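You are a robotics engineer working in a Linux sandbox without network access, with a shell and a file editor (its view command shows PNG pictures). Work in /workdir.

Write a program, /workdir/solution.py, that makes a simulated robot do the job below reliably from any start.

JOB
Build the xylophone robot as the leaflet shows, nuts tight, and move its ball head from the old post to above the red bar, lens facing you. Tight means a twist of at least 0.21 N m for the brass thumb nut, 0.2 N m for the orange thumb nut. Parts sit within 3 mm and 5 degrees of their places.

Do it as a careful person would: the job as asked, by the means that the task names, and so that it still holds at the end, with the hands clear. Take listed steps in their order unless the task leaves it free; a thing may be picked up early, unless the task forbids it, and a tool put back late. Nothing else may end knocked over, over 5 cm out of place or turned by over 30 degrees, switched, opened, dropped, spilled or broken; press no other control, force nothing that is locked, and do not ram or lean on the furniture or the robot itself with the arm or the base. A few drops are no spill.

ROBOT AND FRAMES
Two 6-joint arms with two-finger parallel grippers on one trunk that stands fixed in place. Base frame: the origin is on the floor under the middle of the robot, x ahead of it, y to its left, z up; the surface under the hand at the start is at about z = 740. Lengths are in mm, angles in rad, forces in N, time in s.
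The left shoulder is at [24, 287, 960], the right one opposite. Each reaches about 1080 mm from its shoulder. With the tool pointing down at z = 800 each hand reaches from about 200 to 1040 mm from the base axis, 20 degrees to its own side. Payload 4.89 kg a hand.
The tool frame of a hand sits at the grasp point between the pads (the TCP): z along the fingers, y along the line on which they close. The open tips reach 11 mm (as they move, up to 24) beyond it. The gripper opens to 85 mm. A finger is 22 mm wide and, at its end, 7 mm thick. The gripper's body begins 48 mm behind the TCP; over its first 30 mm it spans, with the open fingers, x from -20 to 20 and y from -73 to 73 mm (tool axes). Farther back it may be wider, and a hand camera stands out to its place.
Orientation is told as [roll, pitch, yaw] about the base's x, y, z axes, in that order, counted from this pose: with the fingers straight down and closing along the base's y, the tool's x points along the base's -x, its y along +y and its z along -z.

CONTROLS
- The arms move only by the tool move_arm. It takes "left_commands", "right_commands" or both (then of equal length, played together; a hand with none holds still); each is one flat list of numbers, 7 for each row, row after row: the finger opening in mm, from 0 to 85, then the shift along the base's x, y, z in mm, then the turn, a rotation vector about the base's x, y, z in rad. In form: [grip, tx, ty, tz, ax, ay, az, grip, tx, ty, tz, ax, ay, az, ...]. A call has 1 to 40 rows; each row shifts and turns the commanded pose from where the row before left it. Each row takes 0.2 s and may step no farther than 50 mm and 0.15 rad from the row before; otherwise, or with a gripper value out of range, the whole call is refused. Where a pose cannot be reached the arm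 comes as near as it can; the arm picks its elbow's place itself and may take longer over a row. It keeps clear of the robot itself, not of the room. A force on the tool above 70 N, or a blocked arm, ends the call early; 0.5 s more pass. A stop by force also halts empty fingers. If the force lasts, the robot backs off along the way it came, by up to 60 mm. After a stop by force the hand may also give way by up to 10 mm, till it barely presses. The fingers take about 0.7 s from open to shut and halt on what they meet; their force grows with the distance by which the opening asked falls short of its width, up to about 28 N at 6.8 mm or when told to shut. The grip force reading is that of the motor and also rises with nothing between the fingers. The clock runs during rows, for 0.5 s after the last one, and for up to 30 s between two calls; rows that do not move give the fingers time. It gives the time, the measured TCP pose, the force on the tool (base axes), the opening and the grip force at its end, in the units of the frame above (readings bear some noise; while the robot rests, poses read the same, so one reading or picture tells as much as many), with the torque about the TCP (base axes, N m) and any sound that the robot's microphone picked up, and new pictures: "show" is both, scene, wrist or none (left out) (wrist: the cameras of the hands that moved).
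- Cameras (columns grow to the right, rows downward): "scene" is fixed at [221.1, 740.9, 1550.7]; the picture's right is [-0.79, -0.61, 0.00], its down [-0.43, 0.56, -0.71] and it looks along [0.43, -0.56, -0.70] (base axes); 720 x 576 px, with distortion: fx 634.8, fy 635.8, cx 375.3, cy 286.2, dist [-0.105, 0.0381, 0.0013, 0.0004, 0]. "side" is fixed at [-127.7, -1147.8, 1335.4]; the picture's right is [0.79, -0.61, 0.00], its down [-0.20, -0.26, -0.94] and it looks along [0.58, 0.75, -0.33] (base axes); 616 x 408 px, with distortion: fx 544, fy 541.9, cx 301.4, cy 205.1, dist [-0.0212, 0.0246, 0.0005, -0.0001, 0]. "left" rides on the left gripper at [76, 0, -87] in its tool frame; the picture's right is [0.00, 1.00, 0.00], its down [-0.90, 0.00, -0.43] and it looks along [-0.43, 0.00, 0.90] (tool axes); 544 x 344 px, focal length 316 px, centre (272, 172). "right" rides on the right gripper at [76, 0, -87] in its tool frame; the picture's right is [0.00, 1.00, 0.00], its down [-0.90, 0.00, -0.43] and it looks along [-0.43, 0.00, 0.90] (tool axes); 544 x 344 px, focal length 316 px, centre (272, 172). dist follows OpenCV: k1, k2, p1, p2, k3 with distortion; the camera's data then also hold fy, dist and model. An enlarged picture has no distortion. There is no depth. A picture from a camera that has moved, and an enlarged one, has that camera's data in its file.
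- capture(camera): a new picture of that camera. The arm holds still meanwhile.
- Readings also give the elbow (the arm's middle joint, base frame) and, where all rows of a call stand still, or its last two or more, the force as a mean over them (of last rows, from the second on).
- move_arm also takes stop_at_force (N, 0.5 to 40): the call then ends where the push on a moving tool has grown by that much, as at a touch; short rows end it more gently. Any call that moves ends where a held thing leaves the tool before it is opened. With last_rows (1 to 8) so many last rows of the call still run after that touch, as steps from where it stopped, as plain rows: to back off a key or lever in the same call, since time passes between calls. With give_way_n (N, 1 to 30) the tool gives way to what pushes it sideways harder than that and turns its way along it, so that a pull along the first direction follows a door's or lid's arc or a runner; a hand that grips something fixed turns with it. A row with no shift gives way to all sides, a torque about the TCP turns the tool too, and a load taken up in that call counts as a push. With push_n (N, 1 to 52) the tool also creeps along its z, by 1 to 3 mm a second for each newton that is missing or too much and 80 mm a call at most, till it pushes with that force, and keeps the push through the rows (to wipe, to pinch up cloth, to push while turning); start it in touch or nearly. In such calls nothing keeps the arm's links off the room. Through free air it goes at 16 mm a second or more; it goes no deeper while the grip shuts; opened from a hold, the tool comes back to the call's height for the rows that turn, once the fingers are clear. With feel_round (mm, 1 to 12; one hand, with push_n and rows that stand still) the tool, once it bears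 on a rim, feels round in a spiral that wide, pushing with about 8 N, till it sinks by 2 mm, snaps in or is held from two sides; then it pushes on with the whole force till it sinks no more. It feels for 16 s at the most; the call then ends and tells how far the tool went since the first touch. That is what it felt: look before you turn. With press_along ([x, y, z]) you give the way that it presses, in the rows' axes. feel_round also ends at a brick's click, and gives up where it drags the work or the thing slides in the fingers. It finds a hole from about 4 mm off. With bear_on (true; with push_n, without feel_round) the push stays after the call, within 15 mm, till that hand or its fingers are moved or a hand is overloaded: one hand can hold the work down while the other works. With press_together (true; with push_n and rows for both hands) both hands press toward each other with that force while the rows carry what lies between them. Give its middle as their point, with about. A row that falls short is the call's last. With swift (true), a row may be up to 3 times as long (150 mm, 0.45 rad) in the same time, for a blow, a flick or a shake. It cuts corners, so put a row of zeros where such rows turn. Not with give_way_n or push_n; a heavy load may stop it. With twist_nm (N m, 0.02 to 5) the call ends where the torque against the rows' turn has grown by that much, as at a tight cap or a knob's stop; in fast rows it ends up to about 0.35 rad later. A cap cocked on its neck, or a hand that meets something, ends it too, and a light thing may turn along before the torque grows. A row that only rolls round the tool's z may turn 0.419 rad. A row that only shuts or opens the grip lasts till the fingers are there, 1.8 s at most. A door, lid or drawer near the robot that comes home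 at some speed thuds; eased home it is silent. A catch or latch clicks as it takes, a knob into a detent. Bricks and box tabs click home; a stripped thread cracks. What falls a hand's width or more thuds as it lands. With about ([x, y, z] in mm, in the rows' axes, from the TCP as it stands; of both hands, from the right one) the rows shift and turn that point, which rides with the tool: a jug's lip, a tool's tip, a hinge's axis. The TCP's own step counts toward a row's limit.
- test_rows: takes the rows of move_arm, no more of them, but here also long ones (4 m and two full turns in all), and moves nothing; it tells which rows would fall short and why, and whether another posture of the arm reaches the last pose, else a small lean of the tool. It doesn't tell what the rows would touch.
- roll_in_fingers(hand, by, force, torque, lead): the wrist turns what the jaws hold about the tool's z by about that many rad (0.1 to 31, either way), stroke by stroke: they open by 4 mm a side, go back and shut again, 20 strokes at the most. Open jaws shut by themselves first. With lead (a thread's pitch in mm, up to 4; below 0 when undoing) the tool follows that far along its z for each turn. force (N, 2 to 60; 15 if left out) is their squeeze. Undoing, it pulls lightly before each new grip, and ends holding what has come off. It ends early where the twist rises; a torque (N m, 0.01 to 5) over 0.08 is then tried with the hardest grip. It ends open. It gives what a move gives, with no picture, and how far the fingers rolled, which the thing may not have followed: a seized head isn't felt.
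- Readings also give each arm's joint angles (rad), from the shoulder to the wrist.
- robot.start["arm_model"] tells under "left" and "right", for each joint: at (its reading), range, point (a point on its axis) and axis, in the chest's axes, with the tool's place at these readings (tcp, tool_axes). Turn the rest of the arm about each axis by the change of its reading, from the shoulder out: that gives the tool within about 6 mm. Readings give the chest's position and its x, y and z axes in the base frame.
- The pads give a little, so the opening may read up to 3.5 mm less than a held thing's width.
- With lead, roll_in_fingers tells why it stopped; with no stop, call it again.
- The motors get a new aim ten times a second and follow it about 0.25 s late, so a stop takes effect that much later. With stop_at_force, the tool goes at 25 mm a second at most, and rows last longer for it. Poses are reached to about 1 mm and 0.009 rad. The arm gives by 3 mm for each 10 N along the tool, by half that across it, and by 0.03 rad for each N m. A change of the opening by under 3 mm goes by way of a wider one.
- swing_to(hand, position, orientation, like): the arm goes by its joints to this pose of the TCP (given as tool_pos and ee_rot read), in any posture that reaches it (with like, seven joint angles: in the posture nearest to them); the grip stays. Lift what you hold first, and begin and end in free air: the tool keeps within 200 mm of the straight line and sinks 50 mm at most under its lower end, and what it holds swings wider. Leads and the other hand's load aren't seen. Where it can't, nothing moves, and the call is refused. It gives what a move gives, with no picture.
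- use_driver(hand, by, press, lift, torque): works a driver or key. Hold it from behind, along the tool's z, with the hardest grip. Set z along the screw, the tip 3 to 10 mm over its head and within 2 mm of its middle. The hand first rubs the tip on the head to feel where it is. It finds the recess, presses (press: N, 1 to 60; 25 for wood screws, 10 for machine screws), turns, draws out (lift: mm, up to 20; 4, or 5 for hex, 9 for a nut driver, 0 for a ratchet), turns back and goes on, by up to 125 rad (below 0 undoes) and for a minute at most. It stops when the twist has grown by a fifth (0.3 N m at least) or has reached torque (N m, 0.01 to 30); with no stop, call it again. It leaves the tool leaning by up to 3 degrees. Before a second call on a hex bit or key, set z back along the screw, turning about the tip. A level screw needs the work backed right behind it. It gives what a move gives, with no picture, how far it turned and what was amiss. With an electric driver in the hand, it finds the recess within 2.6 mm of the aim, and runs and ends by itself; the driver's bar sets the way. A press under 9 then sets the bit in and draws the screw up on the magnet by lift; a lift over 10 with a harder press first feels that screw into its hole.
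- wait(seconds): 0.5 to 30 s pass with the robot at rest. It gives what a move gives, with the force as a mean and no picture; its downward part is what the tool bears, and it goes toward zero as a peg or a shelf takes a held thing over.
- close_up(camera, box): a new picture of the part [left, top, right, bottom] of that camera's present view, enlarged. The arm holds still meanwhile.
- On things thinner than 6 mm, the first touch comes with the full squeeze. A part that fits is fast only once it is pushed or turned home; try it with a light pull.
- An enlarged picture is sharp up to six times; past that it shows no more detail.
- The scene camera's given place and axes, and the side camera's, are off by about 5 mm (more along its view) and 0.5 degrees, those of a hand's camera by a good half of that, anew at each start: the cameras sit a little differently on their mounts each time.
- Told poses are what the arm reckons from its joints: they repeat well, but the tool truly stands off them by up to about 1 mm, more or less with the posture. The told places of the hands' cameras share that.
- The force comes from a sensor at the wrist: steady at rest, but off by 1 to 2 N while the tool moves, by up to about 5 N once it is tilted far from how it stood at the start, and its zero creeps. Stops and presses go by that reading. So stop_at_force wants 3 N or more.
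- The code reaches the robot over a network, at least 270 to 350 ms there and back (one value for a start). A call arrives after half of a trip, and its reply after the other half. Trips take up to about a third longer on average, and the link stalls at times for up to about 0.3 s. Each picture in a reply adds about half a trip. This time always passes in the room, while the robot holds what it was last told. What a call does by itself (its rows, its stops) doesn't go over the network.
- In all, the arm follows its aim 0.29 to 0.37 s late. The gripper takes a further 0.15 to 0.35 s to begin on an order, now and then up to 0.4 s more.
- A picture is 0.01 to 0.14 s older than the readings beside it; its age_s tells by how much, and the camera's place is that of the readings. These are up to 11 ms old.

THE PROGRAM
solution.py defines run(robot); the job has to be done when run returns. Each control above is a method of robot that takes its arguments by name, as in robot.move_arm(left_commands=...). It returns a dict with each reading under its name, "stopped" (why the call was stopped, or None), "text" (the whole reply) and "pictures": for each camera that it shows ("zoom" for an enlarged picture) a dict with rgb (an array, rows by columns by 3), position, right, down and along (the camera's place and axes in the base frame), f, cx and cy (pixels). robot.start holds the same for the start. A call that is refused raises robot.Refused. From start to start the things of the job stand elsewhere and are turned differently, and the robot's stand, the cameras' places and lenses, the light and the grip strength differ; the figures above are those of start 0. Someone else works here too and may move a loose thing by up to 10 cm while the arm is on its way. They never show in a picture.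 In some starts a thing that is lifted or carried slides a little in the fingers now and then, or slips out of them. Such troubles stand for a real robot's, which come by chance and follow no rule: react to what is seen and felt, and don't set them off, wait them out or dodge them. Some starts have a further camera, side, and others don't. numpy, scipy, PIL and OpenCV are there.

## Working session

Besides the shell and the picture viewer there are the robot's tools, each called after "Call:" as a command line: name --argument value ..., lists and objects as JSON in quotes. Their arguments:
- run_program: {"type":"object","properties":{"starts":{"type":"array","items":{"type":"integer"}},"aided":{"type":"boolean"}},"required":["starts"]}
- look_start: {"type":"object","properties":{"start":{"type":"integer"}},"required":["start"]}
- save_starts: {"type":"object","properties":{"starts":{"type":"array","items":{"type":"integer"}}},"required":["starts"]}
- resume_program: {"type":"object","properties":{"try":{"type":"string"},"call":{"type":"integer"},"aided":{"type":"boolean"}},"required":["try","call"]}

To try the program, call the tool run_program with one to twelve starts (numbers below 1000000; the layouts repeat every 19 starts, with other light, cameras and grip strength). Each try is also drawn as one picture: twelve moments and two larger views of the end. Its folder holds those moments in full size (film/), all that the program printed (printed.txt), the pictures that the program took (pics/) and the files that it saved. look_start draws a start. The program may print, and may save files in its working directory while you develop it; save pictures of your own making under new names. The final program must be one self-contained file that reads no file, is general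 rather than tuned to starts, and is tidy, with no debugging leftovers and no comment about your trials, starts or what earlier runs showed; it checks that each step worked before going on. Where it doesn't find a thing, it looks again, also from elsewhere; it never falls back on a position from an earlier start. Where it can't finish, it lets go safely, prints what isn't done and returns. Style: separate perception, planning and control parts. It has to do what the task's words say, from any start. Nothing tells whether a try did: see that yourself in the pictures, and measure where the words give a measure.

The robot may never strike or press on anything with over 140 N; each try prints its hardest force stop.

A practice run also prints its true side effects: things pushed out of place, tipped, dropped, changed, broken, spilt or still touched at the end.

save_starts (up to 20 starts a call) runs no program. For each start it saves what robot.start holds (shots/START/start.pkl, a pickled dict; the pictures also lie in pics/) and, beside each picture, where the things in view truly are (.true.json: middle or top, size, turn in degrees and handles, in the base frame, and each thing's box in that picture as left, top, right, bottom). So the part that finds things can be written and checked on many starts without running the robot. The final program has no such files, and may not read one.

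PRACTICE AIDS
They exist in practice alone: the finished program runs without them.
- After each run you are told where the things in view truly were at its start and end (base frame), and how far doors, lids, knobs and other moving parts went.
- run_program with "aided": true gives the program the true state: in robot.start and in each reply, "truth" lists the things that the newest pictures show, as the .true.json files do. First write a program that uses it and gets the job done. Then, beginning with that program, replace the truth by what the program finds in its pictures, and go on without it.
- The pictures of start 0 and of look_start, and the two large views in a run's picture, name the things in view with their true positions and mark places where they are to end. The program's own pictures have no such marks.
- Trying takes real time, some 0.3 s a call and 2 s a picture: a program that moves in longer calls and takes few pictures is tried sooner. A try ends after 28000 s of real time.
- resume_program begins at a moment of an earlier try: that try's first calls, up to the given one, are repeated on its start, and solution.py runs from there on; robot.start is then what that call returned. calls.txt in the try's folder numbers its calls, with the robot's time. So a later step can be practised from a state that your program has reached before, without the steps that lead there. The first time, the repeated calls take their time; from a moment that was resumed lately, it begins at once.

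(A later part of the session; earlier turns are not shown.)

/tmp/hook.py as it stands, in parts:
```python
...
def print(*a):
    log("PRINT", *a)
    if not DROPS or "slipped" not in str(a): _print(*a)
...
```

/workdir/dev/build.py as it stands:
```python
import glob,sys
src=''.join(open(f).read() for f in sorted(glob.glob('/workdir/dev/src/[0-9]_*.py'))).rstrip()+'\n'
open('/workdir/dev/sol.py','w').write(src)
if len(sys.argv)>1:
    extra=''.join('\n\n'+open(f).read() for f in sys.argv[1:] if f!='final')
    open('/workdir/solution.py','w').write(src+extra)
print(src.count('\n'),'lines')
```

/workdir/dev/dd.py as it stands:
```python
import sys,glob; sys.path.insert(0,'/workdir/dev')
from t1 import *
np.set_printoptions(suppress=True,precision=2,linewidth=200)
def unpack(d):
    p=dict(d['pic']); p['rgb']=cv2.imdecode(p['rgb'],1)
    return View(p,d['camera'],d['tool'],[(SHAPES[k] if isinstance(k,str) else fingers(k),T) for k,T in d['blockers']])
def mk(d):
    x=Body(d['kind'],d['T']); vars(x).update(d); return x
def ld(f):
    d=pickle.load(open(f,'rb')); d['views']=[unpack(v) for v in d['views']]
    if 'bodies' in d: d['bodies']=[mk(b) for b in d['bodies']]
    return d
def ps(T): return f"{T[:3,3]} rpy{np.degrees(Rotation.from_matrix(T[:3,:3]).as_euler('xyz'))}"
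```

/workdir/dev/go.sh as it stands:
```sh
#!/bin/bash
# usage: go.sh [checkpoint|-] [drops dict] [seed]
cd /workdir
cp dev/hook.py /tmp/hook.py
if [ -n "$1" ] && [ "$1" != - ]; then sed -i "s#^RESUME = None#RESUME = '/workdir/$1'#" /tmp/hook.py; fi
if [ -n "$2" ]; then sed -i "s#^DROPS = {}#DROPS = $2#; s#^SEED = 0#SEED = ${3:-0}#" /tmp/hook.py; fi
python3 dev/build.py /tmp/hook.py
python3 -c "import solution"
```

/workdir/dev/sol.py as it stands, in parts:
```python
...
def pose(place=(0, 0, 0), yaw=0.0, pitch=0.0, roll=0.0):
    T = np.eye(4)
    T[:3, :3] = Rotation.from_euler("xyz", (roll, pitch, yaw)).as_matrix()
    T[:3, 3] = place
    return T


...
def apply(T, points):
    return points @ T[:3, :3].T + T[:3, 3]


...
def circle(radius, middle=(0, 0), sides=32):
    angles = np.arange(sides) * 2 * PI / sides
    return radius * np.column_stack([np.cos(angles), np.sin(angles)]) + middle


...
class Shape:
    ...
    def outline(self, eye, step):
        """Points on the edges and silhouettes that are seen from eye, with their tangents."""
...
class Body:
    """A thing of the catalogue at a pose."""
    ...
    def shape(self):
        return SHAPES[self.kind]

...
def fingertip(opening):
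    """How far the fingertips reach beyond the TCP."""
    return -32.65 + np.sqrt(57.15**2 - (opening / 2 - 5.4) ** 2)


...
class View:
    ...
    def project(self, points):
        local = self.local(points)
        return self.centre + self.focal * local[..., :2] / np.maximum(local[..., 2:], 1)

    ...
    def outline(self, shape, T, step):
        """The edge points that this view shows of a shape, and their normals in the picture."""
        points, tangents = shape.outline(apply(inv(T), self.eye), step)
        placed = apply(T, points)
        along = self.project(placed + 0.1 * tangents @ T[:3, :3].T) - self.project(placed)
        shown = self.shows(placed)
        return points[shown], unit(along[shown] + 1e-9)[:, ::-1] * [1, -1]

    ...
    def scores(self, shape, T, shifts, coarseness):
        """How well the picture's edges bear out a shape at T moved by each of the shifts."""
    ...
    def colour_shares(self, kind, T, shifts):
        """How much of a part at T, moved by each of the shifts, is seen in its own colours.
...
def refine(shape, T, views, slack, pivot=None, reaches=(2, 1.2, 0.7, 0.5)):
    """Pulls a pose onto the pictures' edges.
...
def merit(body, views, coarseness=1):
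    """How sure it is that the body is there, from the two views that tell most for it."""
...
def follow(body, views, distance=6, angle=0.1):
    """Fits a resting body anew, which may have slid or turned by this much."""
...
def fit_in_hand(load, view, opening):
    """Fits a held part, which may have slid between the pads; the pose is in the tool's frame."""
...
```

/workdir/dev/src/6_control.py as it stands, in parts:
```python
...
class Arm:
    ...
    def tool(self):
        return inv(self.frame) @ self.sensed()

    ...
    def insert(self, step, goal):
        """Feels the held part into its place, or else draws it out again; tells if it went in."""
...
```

```bash
cd /workdir; cut -c1-200 runs/049_start1033/log.txt; dev/go.sh runs/044_start1033/ck_309.pkl
```

```text
[336] STEP collar cpu 1 t 969.9
[339]  take right collar [ -31.13 -156.01    0.  ] rpy[ 0.   0.  -0.5] sure 0.83 cost 2.9 w 28 open 42 lean 0.15
[341]    move_arm right {'stop_at_force': 5} t 999.4 pos [704.9, -222.9, 768.9] F [0.3, -0.1, 1.5] w 42.5 stop: None heard: None
[343]   held [ 3.41 -0.   28.67] rpy[171.52  -0.16 -90.28] w 25.9
[345]    register [-0.29  0.67 -0.37]
[345]    remeasure upper link [-0.12 -0.64  0.  ] rpy[ 0.    0.   -4.14]
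[346]    fit_in_hand collar sup 0.97 seen 142 d [-0.12 -0.12 -0.17] [-0.04  0.16  0.01]
[346]  insert goal [-114.98    4.54  118.1 ] rpy[  0.   0. -75.] base [619.51 -60.96 857.9 ]
[348]    move_arm right {'stop_at_force': 4} t 1013.4 pos [619.1, -61.0, 887.7] F [0.1, -0.5, 1.4] w 25.9 stop: stopped in row 8 (right hand): the force on the tool changed by as much as was asked; th
[349]    move_arm right {'push_n': 9, 'give_way_n': 1.5} t 1015.9 pos [618.9, -61.2, 887.6] F [1.1, 0.2, 8.5] w 25.9 stop: None heard: None
[351]    fit_in_hand collar sup 0.94 seen 120 d [-0.1  -0.01  0.05] [-0.03 -0.25  0.01]
[351]   inserted True off [ 0.14 -0.7   1.01] rpy[ 0.49  0.07 -0.22] F [-0.5 -1.   6.3]
[356]    fit_in_place collar sup 0.95 seen 177 d [ 0.3  -1.1   1.42] rpy[ 0.  0. -0.]
[360]    fit_in_place collar sup 0.96 seen 346 d [ 0.22 -0.56  0.69] rpy[ 0.  0. -0.]
[360] STEP head cpu 19 t 1026.8
[362]  take right head [   4.76 -106.81   66.  ] rpy[ 0.    0.   90.17] sure 0.87 cost 2.6 w 56 open 70 lean 0.00
[364]    move_arm right {'stop_at_force': 5} t 1038.9 pos [740.2, -172.3, 834.3] F [-0.2, -0.1, 0.5] w 70.4 stop: None heard: None
[366]   held [-0.02  0.   28.7 ] rpy[179.89   0.12   0.23] w 55.6
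[368]    remeasure upper link [-0.23 -0.55  0.  ] rpy[ 0.    0.   -4.14]
[369]    fit_in_hand head sup 0.95 seen 463 d [-0.28 -0.11 -0.4 ] [ 0.17 -0.07  0.17]
[369]  insert goal [-114.96    4.4   130.1 ] rpy[  0.   0. 180.] base [619.73 -60.97 869.53]
[371]    move_arm right {'stop_at_force': 4} t 1053.2 pos [620.3, -61.7, 899.2] F [0.4, -0.4, 1.8] w 55.6 stop: stopped in row 5 (right hand): the force on the tool changed by as much as was asked; th
[372]    move_arm right {'push_n': 9, 'give_way_n': 1.5} t 1055.8 pos [620.4, -61.6, 899.0] F [-1.9, -1.1, 9.3] w 55.6 stop: None heard: None
[374]    fit_in_hand head sup 0.94 seen 463 d [-0.07 -0.03 -0.03] [ 0.05 -0.11  0.05]
[374]   inserted True off [-0.15  0.11  1.26] rpy[-0.01  0.24 -0.1 ] F [ 1.3 -0.6  4.9]
[379]    fit_in_place head sup 0.98 seen 544 d [0.14 0.08 1.04] rpy[ 0.    0.   -0.07]
[380] PRINT the xylophone robot is built
[380] END cpu 24
2087 lines
```

Call:
resume_program --try "044_start1033" --call 309

```text
start 1033: the program ran to its end; ended at 1090 s after 78 calls; force stops 0; side effects: none; picture: runs/050_start1033/film.png
truly, at the start (base frame, mm): neck column middle [735.0, -435.0, 767.0], turned -78.0 degrees; lower neck link middle [406.0, -51.0, 758.0], turned 168.0 degrees; upper neck link middle [573.0, -317.0, 758.0], turned 88.0 degrees; head collar middle [704.0, -222.0, 746.0], turned 161.0 degrees; ball head middle [740.0, -171.0, 832.0], turned 180.0 degrees; striker carriage middle [486.0, 461.0, 755.0], turned -140.0 degrees; striker solenoid middle [409.0, 67.0, 760.0], turned -83.0 degrees; striker mallet middle [526.0, 262.0, 757.0], turned -85.0 degrees; striker carriage middle [761.0, 358.0, 755.0], turned -67.0 degrees; striker solenoid middle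 [751.0, 303.0, 760.0], turned 81.0 degrees; striker mallet middle [520.0, 324.0, 757.0], turned -85.0 degrees; striker carriage middle [379.0, 241.0, 755.0], turned -25.0 degrees; striker solenoid middle [799.0, 71.0, 760.0], turned -153.0 degrees; striker mallet middle [514.0, 385.0, 757.0], turned -85.0 degrees; brass thumb nut middle [843.0, -204.0, 747.0], turned 84.0 degrees; orange thumb nut middle [374.0, -114.0, 747.0], turned 145.0 degrees
truly, at the end (base frame, mm): neck column middle [736.0, -67.0, 807.0], turned -63.0 degrees; lower neck link middle [706.0, -96.0, 853.0], turned -136.0 degrees; upper neck link middle [646.0, -96.0, 865.0], turned 134.0 degrees; head collar middle [617.0, -65.0, 865.0], turned 81.0 degrees; ball head middle [615.0, -65.0, 897.0], turned -90.0 degrees; striker carriage middle [739.0, 99.0, 795.0], turned -90.0 degrees; striker solenoid middle [755.0, 164.0, 815.0], turned -69.0 degrees; striker mallet middle [676.0, 33.0, 801.0], turned -91.0 degrees; striker carriage middle [739.0, 33.0, 795.0], turned -90.0 degrees; striker solenoid middle [755.0, 33.0, 815.0], turned 64.0 degrees; striker mallet middle [676.0, 99.0, 801.0], turned -90.0 degrees; striker carriage middle [739.0, 165.0, 795.0], turned -90.0 degrees; striker solenoid middle [756.0, 100.0, 815.0], turned -166.0 degrees; striker mallet middle [676.0, 165.0, 801.0], turned -91.0 degrees; brass thumb nut middle [736.0, -66.0, 854.0], turned 27.0 degrees; orange thumb nut middle [676.0, -126.0, 866.0], turned 104.0 degrees
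the xylophone robot is built
```

```bash
cd /workdir; awk '/STEP orange/,/STEP head/' runs/050_start1033/log.txt | cut -c1-210; rm -rf dev/src_v9; cp -r dev/src dev/src_v9
```

```text
[309] STEP orange nut cpu 1 t 750.0
[312]  take left orange nut [-362.64  -47.17    0.  ] rpy[ 0.    0.   -0.68] sure 0.83 cost 1.9 w 25.5 open 39 lean 0.00
[314]    move_arm left {'stop_at_force': 5} t 765.7 pos [372.7, -113.3, 765.9] F [0.4, -0.5, 0.7] w 38.9 stop: None heard: None
[316]   held [-0.38  0.   27.56] rpy[-180.      0.11 -179.92] w 25.6
[318]    register [-0.88 -0.42  0.08]
[318]    remeasure lower link [-0.54  0.48  0.  ] rpy[ 0.    0.   -0.38]
[319]    fit_in_hand orange nut sup 0.96 seen 163 d [-0.05  0.06 -0.8 ] [ 0.16 -0.58  0.  ]
[319]  insert goal [-59.68 -59.56 118.1 ] rpy[  0.   0. -15.] base [ 675.36 -125.81  856.53]
[321]    move_arm left {'stop_at_force': 4} t 778.8 pos [675.2, -125.7, 890.7] F [1.1, -0.7, 1.3] w 25.2 stop: stopped in row 4 (left hand): the force on the tool changed by as much as was asked; the commanded 
[322]    move_arm left {'push_n': 9, 'give_way_n': 1.5} t 781.4 pos [675.2, -125.7, 890.6] F [-1.5, 0.7, 9.8] w 25.2 stop: None heard: None
[324]    fit_in_hand orange nut sup 0.97 seen 141 d [ 0.55  0.1  -0.31] [-0.06 -0.23 -0.01]
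[324]   inserted True off [-0.62  0.35  7.68] rpy[-0.09 -0.29  0.06] F [-0.4  0.1  6.7]
[325]    roll_in_fingers left {'hand': 'left', 'by': 2.5, 'lead': 1.0, 'torque': 0.3} t 792.0 pos [675.9, -126.0, 887.7] F [0.3, -0.5, 0.2] w 38.3 stop: None heard: None
[325]    ROLL [0.07, 0.05, -0.02] {'time': 792.0, 'fingers rolled': 2.496, 'strokes': 2}
[327]    roll_in_fingers left {'hand': 'left', 'by': 8, 'lead': 1.0, 'torque': 0.3} t 832.5 pos [676.2, -126.4, 890.7] F [-0.3, -0.5, 0.5] w 37.3 stop: None heard: None
[327]    ROLL [0.07, -0.04, -0.03] {'time': 832.5, 'fingers rolled': 7.994, 'strokes': 4}
[329]    roll_in_fingers left {'hand': 'left', 'by': 8, 'lead': 1.0, 'torque': 0.3} t 864.3 pos [675.8, -126.3, 890.0] F [-0.4, -0.3, 0.1] w 37.3 stop: None heard: None
[329]    ROLL [0.04, -0.04, -0.03] {'time': 864.3, 'fingers rolled': 7.994, 'strokes': 4}
[331]    roll_in_fingers left {'hand': 'left', 'by': 8, 'lead': 1.0, 'torque': 0.3} t 905.1 pos [675.8, -126.0, 888.5] F [-0.1, -0.2, 0.0] w 37.3 stop: None heard: None
[331]    ROLL [0.03, -0.01, -0.04] {'time': 905.1, 'fingers rolled': 7.994, 'strokes': 4}
[333]    roll_in_fingers left {'hand': 'left', 'by': 8, 'lead': 1.0, 'torque': 0.3} t 947.1 pos [675.5, -126.4, 887.3] F [-0.4, -0.2, -0.2] w 37.3 stop: None heard: None
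[333]    ROLL [0.03, -0.04, -0.03] {'time': 947.1, 'fingers rolled': 7.994, 'strokes': 5}
[335]    roll_in_fingers left {'hand': 'left', 'by': 8, 'lead': 1.0, 'torque': 0.3} t 974.8 pos [676.2, -126.6, 886.9] F [0.2, -0.2, 0.5] w 37.3 stop: the twist at the wrist rose to the torque asked for heard: 
[335]    ROLL [0.03, 0.04, -0.02] {'time': 974.8, 'fingers rolled': 3.368, 'strokes': 4}
[336]    roll_in_fingers left {'hand': 'left', 'by': 1, 'lead': 1.0, 'torque': 0.4} t 987.4 pos [676.2, -126.7, 887.0] F [0.2, 0.3, 0.6] w 37.3 stop: the twist at the wrist rose to the torque asked for heard: N
[336]    ROLL [-0.04, 0.06, -0.02] {'time': 987.4, 'fingers rolled': 0.0, 'strokes': 2}
[339]    fit_in_place orange nut sup 0.96 seen 162 d [-0.58  0.66  2.24] rpy[ 0.  0. -0.]
[343]    fit_in_place orange nut sup 0.93 seen 342 d [-0.28  0.23  0.74] rpy[ 0.  0. -0.]
[343] STEP collar cpu 6 t 992.5
[346]  take right collar [ -31.04 -155.84    0.  ] rpy[ 0.    0.   -0.37] sure 0.83 cost 2.9 w 28 open 42 lean 0.15
[348]    move_arm right {'stop_at_force': 5} t 1021.3 pos [705.1, -223.7, 768.0] F [0.3, -0.2, 1.9] w 42.5 stop: None heard: None
[350]   held [ 2.57  0.   27.86] rpy[171.41  -0.05 -89.95] w 25.9
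[352]    remeasure upper link [-0.2  -0.61  0.  ] rpy[ 0.   0.  -1.1]
[353]    fit_in_hand collar sup 0.95 seen 141 d [-0.24 -0.14  0.15] [ 0.06 -0.09  0.01]
[353]  insert goal [-118.26    1.43  118.1 ] rpy[  0.   0. -75.] base [616.69 -64.35 857.94]
[355]    move_arm right {'stop_at_force': 4} t 1035.0 pos [615.6, -65.1, 887.0] F [0.0, -0.5, 1.8] w 25.9 stop: stopped in row 8 (right hand): the force on the tool changed by as much as was asked; the commande
[356]    move_arm right {'push_n': 9, 'give_way_n': 1.5} t 1037.5 pos [615.5, -65.0, 886.9] F [1.3, -1.2, 8.8] w 25.9 stop: None heard: None
[358]    fit_in_hand collar sup 0.94 seen 119 d [-0.16 -0.03  0.14] [ 0.13 -0.15  0.01]
[358]   inserted True off [-0.06  0.28  0.91] rpy[ 0.35 -0.01 -0.05] F [-0.2 -1.2  5.5]
[363]    fit_in_place collar sup 0.95 seen 179 d [ 0.44 -0.86  1.75] rpy[ 0.  0. -0.]
[367]    fit_in_place collar sup 0.96 seen 347 d [ 0.35 -0.27  0.74] rpy[ 0.  0. -0.]
[367] STEP head cpu 22 t 1049.3
```

```bash
cd /workdir; dev/go.sh -; cat dev/lg.sh
```

```text
2087 lines
#!/bin/bash
sed -e "s/stopped in row \([0-9]*\) ([a-z]* hand): the force on the tool changed.*heard/TOUCH r\1 heard/" -e "s/ heard: None//" -e "s/stop: None//" -e "s/   */ /g" -e "s/'//g" "$1" | grep -v '^\[[0-9]*\] scene' | cut -c1-${2:-200}
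```

Call:
run_program --starts '[1036,1037,1038,1039,1040,1042,1043,1044,1048,1052]'

```text
start 1036: the program ran to its end; ended at 1116 s after 396 calls; force stops 0; side effects: none; picture: runs/051_start1036/film.png
truly, at the start (base frame, mm): neck column middle [807.0, -320.0, 767.0], turned -150.0 degrees; lower neck link middle [495.0, -188.0, 758.0], turned -75.0 degrees; upper neck link middle [732.0, -210.0, 758.0], turned -140.0 degrees; head collar middle [697.0, -374.0, 746.0], turned 59.0 degrees; ball head middle [740.0, -121.0, 832.0], turned 180.0 degrees; striker carriage middle [790.0, 325.0, 755.0], turned 62.0 degrees; striker solenoid middle [509.0, 215.0, 760.0], turned -83.0 degrees; striker mallet middle [597.0, 332.0, 757.0], turned -110.0 degrees; striker carriage middle [700.0, 533.0, 755.0], turned -55.0 degrees; striker solenoid middle [943.0, 301.0, 760.0], turned -165.0 degrees; striker mallet middle [618.0, 390.0, 757.0], turned -110.0 degrees; striker carriage middle [397.0, 475.0, 755.0], turned -41.0 degrees; striker solenoid middle [826.0, 382.0, 760.0], turned -18.0 degrees; striker mallet middle [640.0, 448.0, 757.0], turned -110.0 degrees; brass thumb nut middle [616.0, -472.0, 747.0], turned 115.0 degrees; orange thumb nut middle [633.0, -222.0, 747.0], turned 57.0 degrees
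truly, at the end (base frame, mm): neck column middle [736.0, -16.0, 807.0], turned -133.0 degrees; lower neck link middle [706.0, -46.0, 853.0], turned -136.0 degrees; upper neck link middle [646.0, -45.0, 865.0], turned 133.0 degrees; head collar middle [617.0, -14.0, 865.0], turned 48.0 degrees; ball head middle [615.0, -14.0, 897.0], turned -90.0 degrees; striker carriage middle [739.0, 149.0, 795.0], turned -90.0 degrees; striker solenoid middle [755.0, 83.0, 815.0], turned -87.0 degrees; striker mallet middle [676.0, 83.0, 801.0], turned -91.0 degrees; striker carriage middle [739.0, 83.0, 795.0], turned -90.0 degrees; striker solenoid middle [755.0, 215.0, 815.0], turned -154.0 degrees; striker mallet middle [676.0, 149.0, 801.0], turned -90.0 degrees; striker carriage middle [739.0, 215.0, 795.0], turned -90.0 degrees; striker solenoid middle [755.0, 150.0, 815.0], turned -27.0 degrees; striker mallet middle [676.0, 214.0, 801.0], turned -90.0 degrees; brass thumb nut middle [736.0, -16.0, 854.0], turned 53.0 degrees; orange thumb nut middle [675.0, -75.0, 866.0], turned 12.0 degrees
the column is not as it was seen
the column is not as it was seen
the column is not as it was seen
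the column is not as it was seen
the column is not as it was seen
the column is not as it was seen
the column is not as it was seen
the column is not as it was seen
the column is not as it was seen
the xylophone robot is built

start 1037: the program ran to its end; ended at 1062 s after 349 calls; force stops 0; side effects: none; picture: runs/051_start1037/film.png
truly, at the start (base frame, mm): neck column middle [815.0, -142.0, 767.0], turned 77.0 degrees; lower neck link middle [801.0, -562.0, 758.0], turned -54.0 degrees; upper neck link middle [709.0, -423.0, 758.0], turned -48.0 degrees; head collar middle [839.0, -277.0, 746.0], turned -168.0 degrees; ball head middle [740.0, -221.0, 832.0], turned 180.0 degrees; striker carriage middle [791.0, 425.0, 755.0], turned -150.0 degrees; striker solenoid middle [805.0, 94.0, 760.0], turned -178.0 degrees; striker mallet middle [654.0, 217.0, 757.0], turned -91.0 degrees; striker carriage middle [784.0, 181.0, 755.0], turned 0.0 degrees; striker solenoid middle [725.0, 397.0, 760.0], turned 20.0 degrees; striker mallet middle [655.0, 279.0, 757.0], turned -91.0 degrees; striker carriage middle [584.0, 417.0, 755.0], turned 168.0 degrees; striker solenoid middle [523.0, 286.0, 760.0], turned 101.0 degrees; striker mallet middle [656.0, 341.0, 757.0], turned -91.0 degrees; brass thumb nut middle [738.0, -312.0, 747.0], turned 109.0 degrees; orange thumb nut middle [617.0, -555.0, 747.0], turned 59.0 degrees
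truly, at the end (base frame, mm): neck column middle [736.0, -116.0, 807.0], turned 92.0 degrees; lower neck link middle [706.0, -146.0, 853.0], turned -136.0 degrees; upper neck link middle [646.0, -146.0, 865.0], turned 134.0 degrees; head collar middle [616.0, -115.0, 865.0], turned -151.0 degrees; ball head middle [615.0, -115.0, 897.0], turned -90.0 degrees; striker carriage middle [739.0, 49.0, 795.0], turned -90.0 degrees; striker solenoid middle [755.0, -17.0, 815.0], turned 177.0 degrees; striker mallet middle [676.0, -17.0, 801.0], turned -90.0 degrees; striker carriage middle [739.0, 115.0, 795.0], turned -90.0 degrees; striker solenoid middle [755.0, 49.0, 815.0], turned 6.0 degrees; striker mallet middle [676.0, 115.0, 801.0], turned -91.0 degrees; striker carriage middle [739.0, -17.0, 795.0], turned -90.0 degrees; striker solenoid middle [755.0, 115.0, 815.0], turned 85.0 degrees; striker mallet middle [676.0, 49.0, 801.0], turned -91.0 degrees; brass thumb nut middle [736.0, -116.0, 854.0], turned 52.0 degrees; orange thumb nut middle [675.0, -176.0, 866.0], turned 73.0 degrees
the xylophone robot is built

start 1038: the program ran to its end; ended at 1047 s after 350 calls; force stops 0; side effects: none; picture: runs/051_start1038/film.png
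truly, at the start (base frame, mm): neck column middle [791.0, -295.0, 767.0], turned 150.0 degrees; lower neck link middle [680.0, -334.0, 758.0], turned -171.0 degrees; upper neck link middle [526.0, -310.0, 758.0], turned -46.0 degrees; head collar middle [629.0, -413.0, 746.0], turned 60.0 degrees; ball head middle [740.0, -221.0, 832.0], turned 180.0 degrees; striker carriage middle [716.0, 488.0, 755.0], turned -15.0 degrees; striker solenoid middle [870.0, 394.0, 760.0], turned -170.0 degrees; striker mallet middle [521.0, 213.0, 757.0], turned -88.0 degrees; striker carriage middle [717.0, 262.0, 755.0], turned 47.0 degrees; striker solenoid middle [816.0, 379.0, 760.0], turned 58.0 degrees; striker mallet middle [518.0, 275.0, 757.0], turned -88.0 degrees; striker carriage middle [584.0, 476.0, 755.0], turned 3.0 degrees; striker solenoid middle [435.0, 55.0, 760.0], turned -13.0 degrees; striker mallet middle [516.0, 337.0, 757.0], turned -88.0 degrees; brass thumb nut middle [883.0, -347.0, 747.0], turned -147.0 degrees; orange thumb nut middle [801.0, -547.0, 747.0], turned 123.0 degrees
truly, at the end (base frame, mm): neck column middle [736.0, -117.0, 807.0], turned 166.0 degrees; lower neck link middle [706.0, -146.0, 853.0], turned -136.0 degrees; upper neck link middle [646.0, -145.0, 865.0], turned 134.0 degrees; head collar middle [616.0, -114.0, 865.0], turned 106.0 degrees; ball head middle [616.0, -114.0, 897.0], turned -91.0 degrees; striker carriage middle [739.0, 49.0, 795.0], turned -90.0 degrees; striker solenoid middle [755.0, 115.0, 815.0], turned -171.0 degrees; striker mallet middle [676.0, -17.0, 801.0], turned -90.0 degrees; striker carriage middle [739.0, 115.0, 795.0], turned -90.0 degrees; striker solenoid middle [756.0, 50.0, 815.0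], turned 58.0 degrees; striker mallet middle [676.0, 50.0, 801.0], turned -91.0 degrees; striker carriage middle [739.0, -17.0, 795.0], turned -90.0 degrees; striker solenoid middle [755.0, -17.0, 815.0], turned -29.0 degrees; striker mallet middle [676.0, 115.0, 801.0], turned -90.0 degrees; brass thumb nut middle [736.0, -116.0, 854.0], turned 149.0 degrees; orange thumb nut middle [675.0, -175.0, 866.0], turned 129.0 degrees
the xylophone robot is built

start 1039: the program ran to its end; ended at 1129 s after 389 calls; force stops 0; side effects: none; picture: runs/051_start1039/film.png
truly, at the start (base frame, mm): neck column middle [586.0, -244.0, 767.0], turned -117.0 degrees; lower neck link middle [510.0, -255.0, 758.0], turned -110.0 degrees; upper neck link middle [715.0, -362.0, 758.0], turned -24.0 degrees; head collar middle [727.0, -463.0, 746.0], turned -48.0 degrees; ball head middle [740.0, -121.0, 832.0], turned 180.0 degrees; striker carriage middle [982.0, 433.0, 755.0], turned -153.0 degrees; striker solenoid middle [732.0, 386.0, 760.0], turned -125.0 degrees; striker mallet middle [602.0, 326.0, 757.0], turned -92.0 degrees; striker carriage middle [366.0, 213.0, 755.0], turned 75.0 degrees; striker solenoid middle [481.0, 271.0, 760.0], turned 151.0 degrees; striker mallet middle [604.0, 387.0, 757.0], turned -92.0 degrees; striker carriage middle [737.0, 442.0, 755.0], turned 62.0 degrees; striker solenoid middle [657.0, 584.0, 760.0], turned 29.0 degrees; striker mallet middle [607.0, 449.0, 757.0], turned -92.0 degrees; brass thumb nut middle [765.0, -211.0, 747.0], turned 45.0 degrees; orange thumb nut middle [884.0, -215.0, 747.0], turned 71.0 degrees
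truly, at the end (base frame, mm): neck column middle [735.0, -16.0, 807.0], turned -97.0 degrees; lower neck link middle [706.0, -46.0, 853.0], turned -136.0 degrees; upper neck link middle [646.0, -45.0, 865.0], turned 134.0 degrees; head collar middle [616.0, -14.0, 865.0], turned -62.0 degrees; ball head middle [616.0, -15.0, 897.0], turned -90.0 degrees; striker carriage middle [739.0, 214.0, 795.0], turned -90.0 degrees; striker solenoid middle [756.0, 84.0, 815.0], turned -153.0 degrees; striker mallet middle [676.0, 84.0, 801.0], turned -91.0 degrees; striker carriage middle [739.0, 149.0, 795.0], turned -90.0 degrees; striker solenoid middle [756.0, 215.0, 815.0], turned 167.0 degrees; striker mallet middle [676.0, 149.0, 801.0], turned -90.0 degrees; striker carriage middle [739.0, 83.0, 795.0], turned -90.0 degrees; striker solenoid middle [755.0, 149.0, 815.0], turned 29.0 degrees; striker mallet middle [676.0, 214.0, 801.0], turned -90.0 degrees; brass thumb nut middle [736.0, -16.0, 854.0], turned -41.0 degrees; orange thumb nut middle [676.0, -76.0, 866.0], turned -83.0 degrees
the xylophone robot is built

start 1040: the program ran to its end; ended at 1236 s after 383 calls; force stops 0; side effects: none; picture: runs/051_start1040/film.png
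truly, at the start (base frame, mm): neck column middle [666.0, -234.0, 767.0], turned 163.0 degrees; lower neck link middle [543.0, -199.0, 758.0], turned 5.0 degrees; upper neck link middle [862.0, -363.0, 758.0], turned 94.0 degrees; head collar middle [791.0, -92.0, 746.0], turned 111.0 degrees; ball head middle [740.0, -121.0, 832.0], turned 180.0 degrees; striker carriage middle [796.0, 22.0, 755.0], turned -168.0 degrees; striker solenoid middle [769.0, 461.0, 760.0], turned 107.0 degrees; striker mallet middle [633.0, 298.0, 757.0], turned -79.0 degrees; striker carriage middle [610.0, 501.0, 755.0], turned -82.0 degrees; striker solenoid middle [462.0, 295.0, 760.0], turned -104.0 degrees; striker mallet middle [622.0, 359.0, 757.0], turned -79.0 degrees; striker carriage middle [750.0, 324.0, 755.0], turned 167.0 degrees; striker solenoid middle [798.0, 293.0, 760.0], turned 26.0 degrees; striker mallet middle [610.0, 420.0, 757.0], turned -79.0 degrees; brass thumb nut middle [724.0, -172.0, 747.0], turned 4.0 degrees; orange thumb nut middle [449.0, -25.0, 747.0], turned -129.0 degrees
truly, at the end (base frame, mm): neck column middle [736.0, -16.0, 807.0], turned 172.0 degrees; lower neck link middle [706.0, -46.0, 853.0], turned -136.0 degrees; upper neck link middle [646.0, -45.0, 865.0], turned 134.0 degrees; head collar middle [616.0, -15.0, 865.0], turned 127.0 degrees; ball head middle [615.0, -14.0, 897.0], turned -90.0 degrees; striker carriage middle [739.0, 215.0, 795.0], turned -90.0 degrees; striker solenoid middle [756.0, 148.0, 815.0], turned 105.0 degrees; striker mallet middle [675.0, 83.0, 801.0], turned -90.0 degrees; striker carriage middle [739.0, 83.0, 795.0], turned -90.0 degrees; striker solenoid middle [755.0, 215.0, 815.0], turned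 -93.0 degrees; striker mallet middle [676.0, 214.0, 801.0], turned -90.0 degrees; striker carriage middle [739.0, 149.0, 795.0], turned -90.0 degrees; striker solenoid middle [755.0, 84.0, 815.0], turned -73.0 degrees; striker mallet middle [676.0, 149.0, 801.0], turned -91.0 degrees; brass thumb nut middle [736.0, -16.0, 854.0], turned 83.0 degrees; orange thumb nut middle [676.0, -75.0, 866.0], turned -100.0 degrees
the xylophone robot is built

start 1042: the program ran to its end; ended at 1105 s after 358 calls; force stops 0; side effects: none; picture: runs/051_start1042/film.png
truly, at the start (base frame, mm): neck column middle [966.0, -305.0, 767.0], turned 17.0 degrees; lower neck link middle [721.0, -219.0, 758.0], turned 20.0 degrees; upper neck link middle [524.0, -129.0, 758.0], turned -101.0 degrees; head collar middle [578.0, -354.0, 746.0], turned -136.0 degrees; ball head middle [740.0, -121.0, 832.0], turned 180.0 degrees; striker carriage middle [796.0, 392.0, 755.0], turned -119.0 degrees; striker solenoid middle [533.0, 83.0, 760.0], turned -61.0 degrees; striker mallet middle [637.0, 312.0, 757.0], turned -71.0 degrees; striker carriage middle [430.0, 406.0, 755.0], turned 64.0 degrees; striker solenoid middle [710.0, 557.0, 760.0], turned -6.0 degrees; striker mallet middle [616.0, 371.0, 757.0], turned -71.0 degrees; striker carriage middle [607.0, 517.0, 755.0], turned -48.0 degrees; striker solenoid middle [798.0, 107.0, 760.0], turned -38.0 degrees; striker mallet middle [596.0, 429.0, 757.0], turned -71.0 degrees; brass thumb nut middle [779.0, -326.0, 747.0], turned 94.0 degrees; orange thumb nut middle [406.0, -225.0, 747.0], turned 94.0 degrees
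truly, at the end (base frame, mm): neck column middle [736.0, -16.0, 807.0], turned 36.0 degrees; lower neck link middle [706.0, -46.0, 853.0], turned -136.0 degrees; upper neck link middle [646.0, -45.0, 865.0], turned 134.0 degrees; head collar middle [616.0, -15.0, 865.0], turned -120.0 degrees; ball head middle [616.0, -15.0, 897.0], turned -90.0 degrees; striker carriage middle [739.0, 148.0, 795.0], turned -90.0 degrees; striker solenoid middle [755.0, 148.0, 815.0], turned -62.0 degrees; striker mallet middle [676.0, 83.0, 801.0], turned -91.0 degrees; striker carriage middle [739.0, 214.0, 795.0], turned -90.0 degrees; striker solenoid middle [755.0, 214.0, 815.0], turned 8.0 degrees; striker mallet middle [676.0, 215.0, 801.0], turned -91.0 degrees; striker carriage middle [739.0, 83.0, 795.0], turned -90.0 degrees; striker solenoid middle [755.0, 83.0, 815.0], turned -55.0 degrees; striker mallet middle [676.0, 148.0, 801.0], turned -90.0 degrees; brass thumb nut middle [736.0, -16.0, 854.0], turned 38.0 degrees; orange thumb nut middle [675.0, -76.0, 866.0], turned 50.0 degrees
the xylophone robot is built

start 1043: the program ran to its end; ended at 1194 s after 366 calls; force stops 0; side effects: none; picture: runs/051_start1043/film.png
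truly, at the start (base frame, mm): neck column middle [861.0, -312.0, 767.0], turned -8.0 degrees; lower neck link middle [754.0, -255.0, 758.0], turned 111.0 degrees; upper neck link middle [977.0, -252.0, 758.0], turned -12.0 degrees; head collar middle [856.0, -250.0, 746.0], turned 80.0 degrees; ball head middle [840.0, -121.0, 832.0], turned 180.0 degrees; striker carriage middle [897.0, 298.0, 755.0], turned -102.0 degrees; striker solenoid middle [972.0, 287.0, 760.0], turned 66.0 degrees; striker mallet middle [576.0, 283.0, 757.0], turned -104.0 degrees; striker carriage middle [752.0, 509.0, 755.0], turned -95.0 degrees; striker solenoid middle [775.0, 351.0, 760.0], turned -57.0 degrees; striker mallet middle [591.0, 344.0, 757.0], turned -104.0 degrees; striker carriage middle [1040.0, 362.0, 755.0], turned 159.0 degrees; striker solenoid middle [886.0, 180.0, 760.0], turned -83.0 degrees; striker mallet middle [606.0, 404.0, 757.0], turned -104.0 degrees; brass thumb nut middle [949.0, -386.0, 747.0], turned -83.0 degrees; orange thumb nut middle [857.0, -385.0, 747.0], turned -97.0 degrees
truly, at the end (base frame, mm): neck column middle [835.0, -16.0, 807.0], turned 7.0 degrees; lower neck link middle [806.0, -46.0, 853.0], turned -136.0 degrees; upper neck link middle [746.0, -46.0, 865.0], turned 134.0 degrees; head collar middle [717.0, -15.0, 865.0], turned 95.0 degrees; ball head middle [715.0, -15.0, 897.0], turned -90.0 degrees; striker carriage middle [839.0, 149.0, 795.0], turned -90.0 degrees; striker solenoid middle [855.0, 149.0, 815.0], turned 61.0 degrees; striker mallet middle [776.0, 83.0, 801.0], turned -91.0 degrees; striker carriage middle [839.0, 83.0, 795.0], turned -90.0 degrees; striker solenoid middle [855.0, 83.0, 815.0],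 turned -127.0 degrees; striker mallet middle [776.0, 149.0, 801.0], turned -91.0 degrees; striker carriage middle [839.0, 215.0, 795.0], turned -90.0 degrees; striker solenoid middle [855.0, 215.0, 815.0], turned -82.0 degrees; striker mallet middle [776.0, 215.0, 801.0], turned -91.0 degrees; brass thumb nut middle [836.0, -16.0, 854.0], turned -145.0 degrees; orange thumb nut middle [776.0, -76.0, 866.0], turned -84.0 degrees
the solenoid is not as it was seen
the xylophone robot is built

start 1044: the program ran to its end; ended at 1138 s after 398 calls; force stops 0; side effects: none; picture: runs/051_start1044/film.png
truly, at the start (base frame, mm): neck column middle [909.0, -406.0, 767.0], turned -157.0 degrees; lower neck link middle [720.0, -358.0, 758.0], turned 56.0 degrees; upper neck link middle [464.0, -320.0, 758.0], turned 123.0 degrees; head collar middle [814.0, -284.0, 746.0], turned -169.0 degrees; ball head middle [740.0, -221.0, 832.0], turned 180.0 degrees; striker carriage middle [737.0, 185.0, 755.0], turned 9.0 degrees; striker solenoid middle [431.0, 307.0, 760.0], turned -159.0 degrees; striker mallet middle [609.0, 192.0, 757.0], turned -78.0 degrees; striker carriage middle [655.0, 417.0, 755.0], turned -28.0 degrees; striker solenoid middle [857.0, 210.0, 760.0], turned -5.0 degrees; striker mallet middle [595.0, 252.0, 757.0], turned -78.0 degrees; striker carriage middle [812.0, 283.0, 755.0], turned 166.0 degrees; striker solenoid middle [747.0, 277.0, 760.0], turned 148.0 degrees; striker mallet middle [582.0, 313.0, 757.0], turned -78.0 degrees; brass thumb nut middle [598.0, -372.0, 747.0], turned 152.0 degrees; orange thumb nut middle [525.0, -201.0, 747.0], turned -82.0 degrees
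truly, at the end (base frame, mm): neck column middle [736.0, -116.0, 807.0], turned -143.0 degrees; lower neck link middle [706.0, -146.0, 853.0], turned -135.0 degrees; upper neck link middle [646.0, -146.0, 865.0], turned 134.0 degrees; head collar middle [616.0, -115.0, 865.0], turned -148.0 degrees; ball head middle [615.0, -115.0, 897.0], turned -90.0 degrees; striker carriage middle [739.0, 49.0, 795.0], turned -90.0 degrees; striker solenoid middle [756.0, 115.0, 815.0], turned -160.0 degrees; striker mallet middle [676.0, -17.0, 801.0], turned -90.0 degrees; striker carriage middle [739.0, -17.0, 795.0], turned -90.0 degrees; striker solenoid middle [755.0, 49.0, 815.0], turned -7.0 degrees; striker mallet middle [676.0, 114.0, 801.0], turned -90.0 degrees; striker carriage middle [739.0, 115.0, 795.0], turned -90.0 degrees; striker solenoid middle [755.0, -17.0, 815.0], turned 138.0 degrees; striker mallet middle [676.0, 49.0, 801.0], turned -90.0 degrees; brass thumb nut middle [736.0, -116.0, 854.0], turned 103.0 degrees; orange thumb nut middle [676.0, -176.0, 866.0], turned -114.0 degrees
the carriage is not as it was seen
the orange nut did not go in
the xylophone robot is built

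start 1048: the program ran to its end; ended at 1073 s after 358 calls; force stops 0; side effects: none; picture: runs/051_start1048/film.png
truly, at the start (base frame, mm): neck column middle [943.0, -438.0, 767.0], turned 147.0 degrees; lower neck link middle [399.0, -143.0, 758.0], turned -57.0 degrees; upper neck link middle [669.0, -522.0, 758.0], turned -83.0 degrees; head collar middle [815.0, -183.0, 746.0], turned 88.0 degrees; ball head middle [740.0, -221.0, 832.0], turned 180.0 degrees; striker carriage middle [602.0, 410.0, 755.0], turned 136.0 degrees; striker solenoid middle [812.0, -47.0, 760.0], turned -76.0 degrees; striker mallet middle [576.0, 190.0, 757.0], turned -99.0 degrees; striker carriage middle [686.0, 436.0, 755.0], turned -160.0 degrees; striker solenoid middle [839.0, 400.0, 760.0], turned 141.0 degrees; striker mallet middle [587.0, 251.0, 757.0], turned -99.0 degrees; striker carriage middle [872.0, 264.0, 755.0], turned 129.0 degrees; striker solenoid middle [724.0, 262.0, 760.0], turned -105.0 degrees; striker mallet middle [597.0, 313.0, 757.0], turned -99.0 degrees; brass thumb nut middle [577.0, -530.0, 747.0], turned 37.0 degrees; orange thumb nut middle [846.0, -336.0, 747.0], turned -77.0 degrees
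truly, at the end (base frame, mm): neck column middle [736.0, -116.0, 807.0], turned 162.0 degrees; lower neck link middle [706.0, -146.0, 853.0], turned -136.0 degrees; upper neck link middle [646.0, -145.0, 865.0], turned 134.0 degrees; head collar middle [616.0, -115.0, 865.0], turned -122.0 degrees; ball head middle [616.0, -115.0, 897.0], turned -90.0 degrees; striker carriage middle [739.0, 49.0, 795.0], turned -90.0 degrees; striker solenoid middle [755.0, 49.0, 815.0], turned -67.0 degrees; striker mallet middle [676.0, 115.0, 801.0], turned -91.0 degrees; striker carriage middle [739.0, -17.0, 795.0], turned -90.0 degrees; striker solenoid middle [755.0, 115.0, 815.0], turned 127.0 degrees; striker mallet middle [676.0, -17.0, 801.0], turned -91.0 degrees; striker carriage middle [739.0, 114.0, 795.0], turned -90.0 degrees; striker solenoid middle [756.0, -17.0, 815.0], turned -117.0 degrees; striker mallet middle [676.0, 48.0, 801.0], turned -90.0 degrees; brass thumb nut middle [736.0, -116.0, 854.0], turned 27.0 degrees; orange thumb nut middle [675.0, -176.0, 866.0], turned -61.0 degrees
the xylophone robot is built

start 1052: the program ran to its end; ended at 1071 s after 354 calls; force stops 0; side effects: none; picture: runs/051_start1052/film.png
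truly, at the start (base frame, mm): neck column middle [735.0, -435.0, 767.0], turned -78.0 degrees; lower neck link middle [406.0, -51.0, 758.0], turned 168.0 degrees; upper neck link middle [573.0, -317.0, 758.0], turned 88.0 degrees; head collar middle [704.0, -222.0, 746.0], turned 161.0 degrees; ball head middle [740.0, -171.0, 832.0], turned 180.0 degrees; striker carriage middle [486.0, 461.0, 755.0], turned -140.0 degrees; striker solenoid middle [409.0, 67.0, 760.0], turned -83.0 degrees; striker mallet middle [526.0, 262.0, 757.0], turned -85.0 degrees; striker carriage middle [761.0, 358.0, 755.0], turned -67.0 degrees; striker solenoid middle [751.0, 303.0, 760.0], turned 81.0 degrees; striker mallet middle [520.0, 324.0, 757.0], turned -85.0 degrees; striker carriage middle [379.0, 241.0, 755.0], turned -25.0 degrees; striker solenoid middle [799.0, 71.0, 760.0], turned -153.0 degrees; striker mallet middle [514.0, 385.0, 757.0], turned -85.0 degrees; brass thumb nut middle [843.0, -204.0, 747.0], turned 84.0 degrees; orange thumb nut middle [374.0, -114.0, 747.0], turned 145.0 degrees
truly, at the end (base frame, mm): neck column middle [737.0, -67.0, 807.0], turned -63.0 degrees; lower neck link middle [706.0, -96.0, 853.0], turned -136.0 degrees; upper neck link middle [646.0, -95.0, 865.0], turned 133.0 degrees; head collar middle [617.0, -64.0, 865.0], turned 84.0 degrees; ball head middle [615.0, -64.0, 897.0], turned -90.0 degrees; striker carriage middle [739.0, 99.0, 795.0], turned -90.0 degrees; striker solenoid middle [755.0, 165.0, 815.0], turned -69.0 degrees; striker mallet middle [676.0, 34.0, 801.0], turned -91.0 degrees; striker carriage middle [739.0, 33.0, 795.0], turned -90.0 degrees; striker solenoid middle [756.0, 33.0, 815.0], turned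 65.0 degrees; striker mallet middle [676.0, 99.0, 801.0], turned -91.0 degrees; striker carriage middle [739.0, 165.0, 795.0], turned -90.0 degrees; striker solenoid middle [755.0, 100.0, 815.0], turned -166.0 degrees; striker mallet middle [676.0, 165.0, 801.0], turned -91.0 degrees; brass thumb nut middle [736.0, -66.0, 854.0], turned 23.0 degrees; orange thumb nut middle [675.0, -125.0, 866.0], turned 100.0 degrees
the xylophone robot is built
```

```bash
cd /workdir; awk '/STEP column/,/STEP lower/' runs/051_start1036/log.txt > /tmp/l.txt; dev/lg.sh /tmp/l.txt 240; grep scene runs/051_start1036/log.txt; echo; awk '/STEP orange/,/STEP collar/' runs/051_start1044/log.txt | grep -v -i roll > /tmp/l.txt; dev/lg.sh /tmp/l.txt 200
```

```text
[219] STEP column cpu 72 t 423.1
[222] review -column[ 70. -303. 28.] +column[ 70. -304. 28.]0.62
[222] PRINT the column is not as it was seen
[224] review -column[ 70. -304. 28.] +column[ 70. -304. 28.]0.63
[224] PRINT the column is not as it was seen
[226] review -column[ 70. -304. 28.] +column[ 70. -304. 28.]0.61
[226] PRINT the column is not as it was seen
[228] review -column[ 70. -304. 28.] +column[ 70. -304. 28.]0.62
[228] PRINT the column is not as it was seen
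[230] review -column[ 70. -304. 28.] +column[ 70. -304. 28.]0.62
[230] PRINT the column is not as it was seen
[232] review -column[ 70. -304. 28.] +column[ 70. -304. 28.]0.60
[232] PRINT the column is not as it was seen
[234] review -column[ 70. -304. 28.] +column[ 70. -304. 28.]0.62
[234] PRINT the column is not as it was seen
[236] review -column[ 70. -304. 28.] +column[ 71. -304. 28.]0.63
[236] PRINT the column is not as it was seen
[238] review -column[ 71. -304. 28.] +column[ 71. -304. 28.]0.66
[238] PRINT the column is not as it was seen
[240] take right column [ 70.34 -304.08 0. ] rpy[ 0. 0. -2.06] sure 0.61 cost 2.2 w 32 open 46 lean 0.00
[242] move_arm right {stop_at_force: 5} t 465.6 pos [805.4, -320.3, 797.1] F [0.7, -0.3, 0.2] w 46.0 
[244] held [-0.21 0. 58.44] rpy[179.83 -0.12 179.85] w 31.3
[247] fit_in_hand column sup 0.88 seen 270 d [-0.29 -0.38 0.39] [-0.34 -0.01 0. ]
[247] insert goal [ 0. 0. 39.1] rpy[ 0. 0. 15.] base [733.87 -16.16 778.33]
[249] move_arm right {stop_at_force: 4} t 482.5 pos [734.7, -15.8, 837.3] F [0.3, -0.1, 0.9] w 31.3 stop: TOUCH r22
[250] fit_in_hand column sup 0.88 seen 238 d [ 0.11 0.05 -0.17] [-0.09 0.15 -0.01]
[250] inserted True off [ 0.4 -0.11 0.31] rpy[-0.03 0.14 0.24] F [ 0.3 -0.1 0.9]
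[254] fit_in_place column sup 0.91 seen 275 d [-0.08 0.15 0.75] rpy[0. 0. 0.]
[254] STEP lower link cpu 88 t 487.5
[58] scene xylophone [-72  67  60] 1.00; head [   4 -104   91] 1.00; leaflet [194  10 129] 1.00; carriage [-339  491   16] 0.83; orange nut [-104 -205    8] 0.83; collar [ -40 -357    6] 0.83; mallet [-139  348   17] 0.81; mallet [-117  406   17] 0.81; mallet [-95 464  17] 0.80; solenoid [-227  231   20] 0.79; brass nut [-120 -455    8] 0.79; lower link [-242 -171   18] 0.79; carriage [ 54 341  16] 0.78; column [  70 -303   28] 0.76; upper link [  -5 -193   18] 0.76; rack [-109  403    8] 0.75; solenoid [207 317  20] 0.74; solenoid [ 91 398  20] 0.73; carriage [-36 549  16] 0.73

[303] STEP orange nut cpu 82 t 769.4
[305] take right orange nut [-209.5 -85.41 0. ] rpy[ 0. 0. -0.42] sure 0.80 cost 1.5 w 25.5 open 39 lean 0.00
[307] move_arm right {stop_at_force: 5} t 780.9 pos [524.4, -203.4, 767.2] F [0.4, -0.1, -1.6] w 39.7 
[309] held [-0.29 0. 27.09] rpy[179.83 -0.11 179.88] w 25.5
[311] register [ 0.87 -0.39 -0.08]
[311] remeasure lower link [-0.89 0.65 0. ] rpy[ 0. 0. -0.37]
[312] fit_in_hand orange nut sup 0.70 seen 137 d [ 2.25 -1.26 -2.6 ] [-0.47 1.65 0.04]
[312] PRINT the orange nut did not go in
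[312] set_down [ -50. -240. 0.] rpy[0. 0. 0.]
[314] fit_in_hand orange nut sup 0.94 seen 132 d [-2.12 -0.78 2.59] [ 0.13 -1.39 -0.01]
[316] move_arm right {stop_at_force: 3} t 798.2 pos [685.3, -356.3, 767.5] F [0.9, 0.3, -0.8] w 25.5 stop: TOUCH r7
[320] take right orange nut [ -49.65 -239.91 0. ] rpy[ 0. 0. -0.13] sure 0.81 cost 1.8 w 25.5 open 39 lean 0.00
[322] move_arm right {stop_at_force: 5} t 809.9 pos [685.8, -358.0, 767.9] F [0.2, -0.6, -1.0] w 38.9 
[324] held [ 0.02 -0. 27.17] rpy[-179.83 -0.11 179.88] w 25.5
[326] remeasure lower link [-1.06 0.72 0. ] rpy[ 0. 0. -0.44]
[327] fit_in_hand orange nut sup 0.73 seen 137 d [ 1.86 -1.3 -2.29] [-0.45 1.51 0.02]
[327] insert goal [-59.2 -59.3 118.1] rpy[0. 0. 0.] base [ 675.35 -177.68 858.49]
[329] move_arm right {stop_at_force: 4} t 821.7 pos [677.5, -175.8, 898.7] F [0.3, -0.1, -0.8] w 25.2 stop: TOUCH r3
[330] move_arm right {push_n: 9, give_way_n: 1.5} t 824.3 pos [679.4, -175.8, 895.9] F [1.4, 0.1, 6.1] w 24.4 
[332] move_arm right {push_n: 9, feel_round: 3} t 836.9 pos [675.8, -175.6, 890.4] F [-0.2, -0.8, -1.0] w 24.1 stop: stopped in row 8 (right hand): it sank and bears again, or is held from two sides; 
[334] move_arm right {push_n: 9, give_way_n: 1.5} t 840.7 pos [675.7, -175.6, 890.1] F [1.2, -1.1, 8.9] w 24.1 
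[336] fit_in_hand orange nut sup 0.93 seen 133 d [-0.26 -0.59 -0.49] [-0.05 1.86 -0.03]
[336] inserted True off [-0.92 0.02 7.33] rpy[-0.01 0.51 -0.38] F [ 2. -0.9 4.9]
[350] register [-1.24 0.59 0.03]
[351] fit_in_place orange nut sup 0.96 seen 162 d [-0.89 0.29 1.43] rpy[0. 0. 0.]
[355] fit_in_place orange nut sup 0.98 seen 338 d [-0.88 0.28 1.35] rpy[0. 0. 0.]
[355] STEP collar cpu 90 t 1059.0
```

```bash
cd /workdir; cat > /tmp/v1.py <<'EOF'
import sys; sys.path.insert(0,'/workdir/dev')
from dd import *
def draw(v,shape,T,col,img,s):
    p,_=v.outline(shape,T,0.7)
    for q in v.project(apply(T,p)): cv2.circle(img,tuple(np.round((q+.5)*s-.5).astype(int).tolist()),1,col,-1)
tiles=[]
for f in ['runs/051_start1044/d_0312_hand.pkl','runs/051_start1044/d_0327_hand.pkl']:
    d=ld(f); v=d['views'][0]; b=Body(d['kind'],d['T']); fit=fit_in_hand(b,v,d['opening'])
    img=cv2.resize(v.rgb,None,fx=1.3,fy=1.3); raw=img.copy()
    draw(v,b.shape,v.tool@b.T,(0,255,0),img,1.3); draw(v,b.shape,v.tool@fit.T,(0,0,255),img,1.3)
    pads = v.tool @ pose((0, 0, fingertip(d['opening']) - 7))
    print(fit.support, refine(b.shape,v.tool@b.T,[v],(1.5, 0.5, 1.5, 0.008, 0.04, 0.008),pads).support, refine(b.shape,v.tool@b.T,[v],(1.5, 0.5, 1.5, 0.008, 0.04, 0.008),pads,(0.7,0.5)).support)
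    tiles.append(np.hstack([raw,img]))
d=ld('runs/051_start1036/d_0222_review.pkl'); v=d['views'][0]; b=[x for x in d['bodies'] if x.kind=='column'][0]
fit=follow(b,[v]); b.T=fit.T; print('column',fit.support,fit.seen,merit(b,[v]), v.scores(b.shape,b.T,np.zeros((1,3)),1), v.colour_shares('column',b.T,np.zeros((1,3))))
img=cv2.resize(v.rgb,None,fx=1.3,fy=1.3); raw=img.copy(); draw(v,b.shape,b.T,(0,255,0),img,1.3); tiles.append(np.hstack([raw,img]))
w=min(t.shape[1] for t in tiles)
cv2.imwrite('/tmp/a.png',np.vstack([t[:,:w] for t in tiles])[:,:,::-1])
EOF
python3 /tmp/v1.py
```

```text
0.704225352112676 0.704225352112676 0.4107142857142857
0.7323943661971831 0.7323943661971831 0.3869047619047619
column 0.6666666666666666 154 0.5603485838779956 [0.56] [0.62]
```

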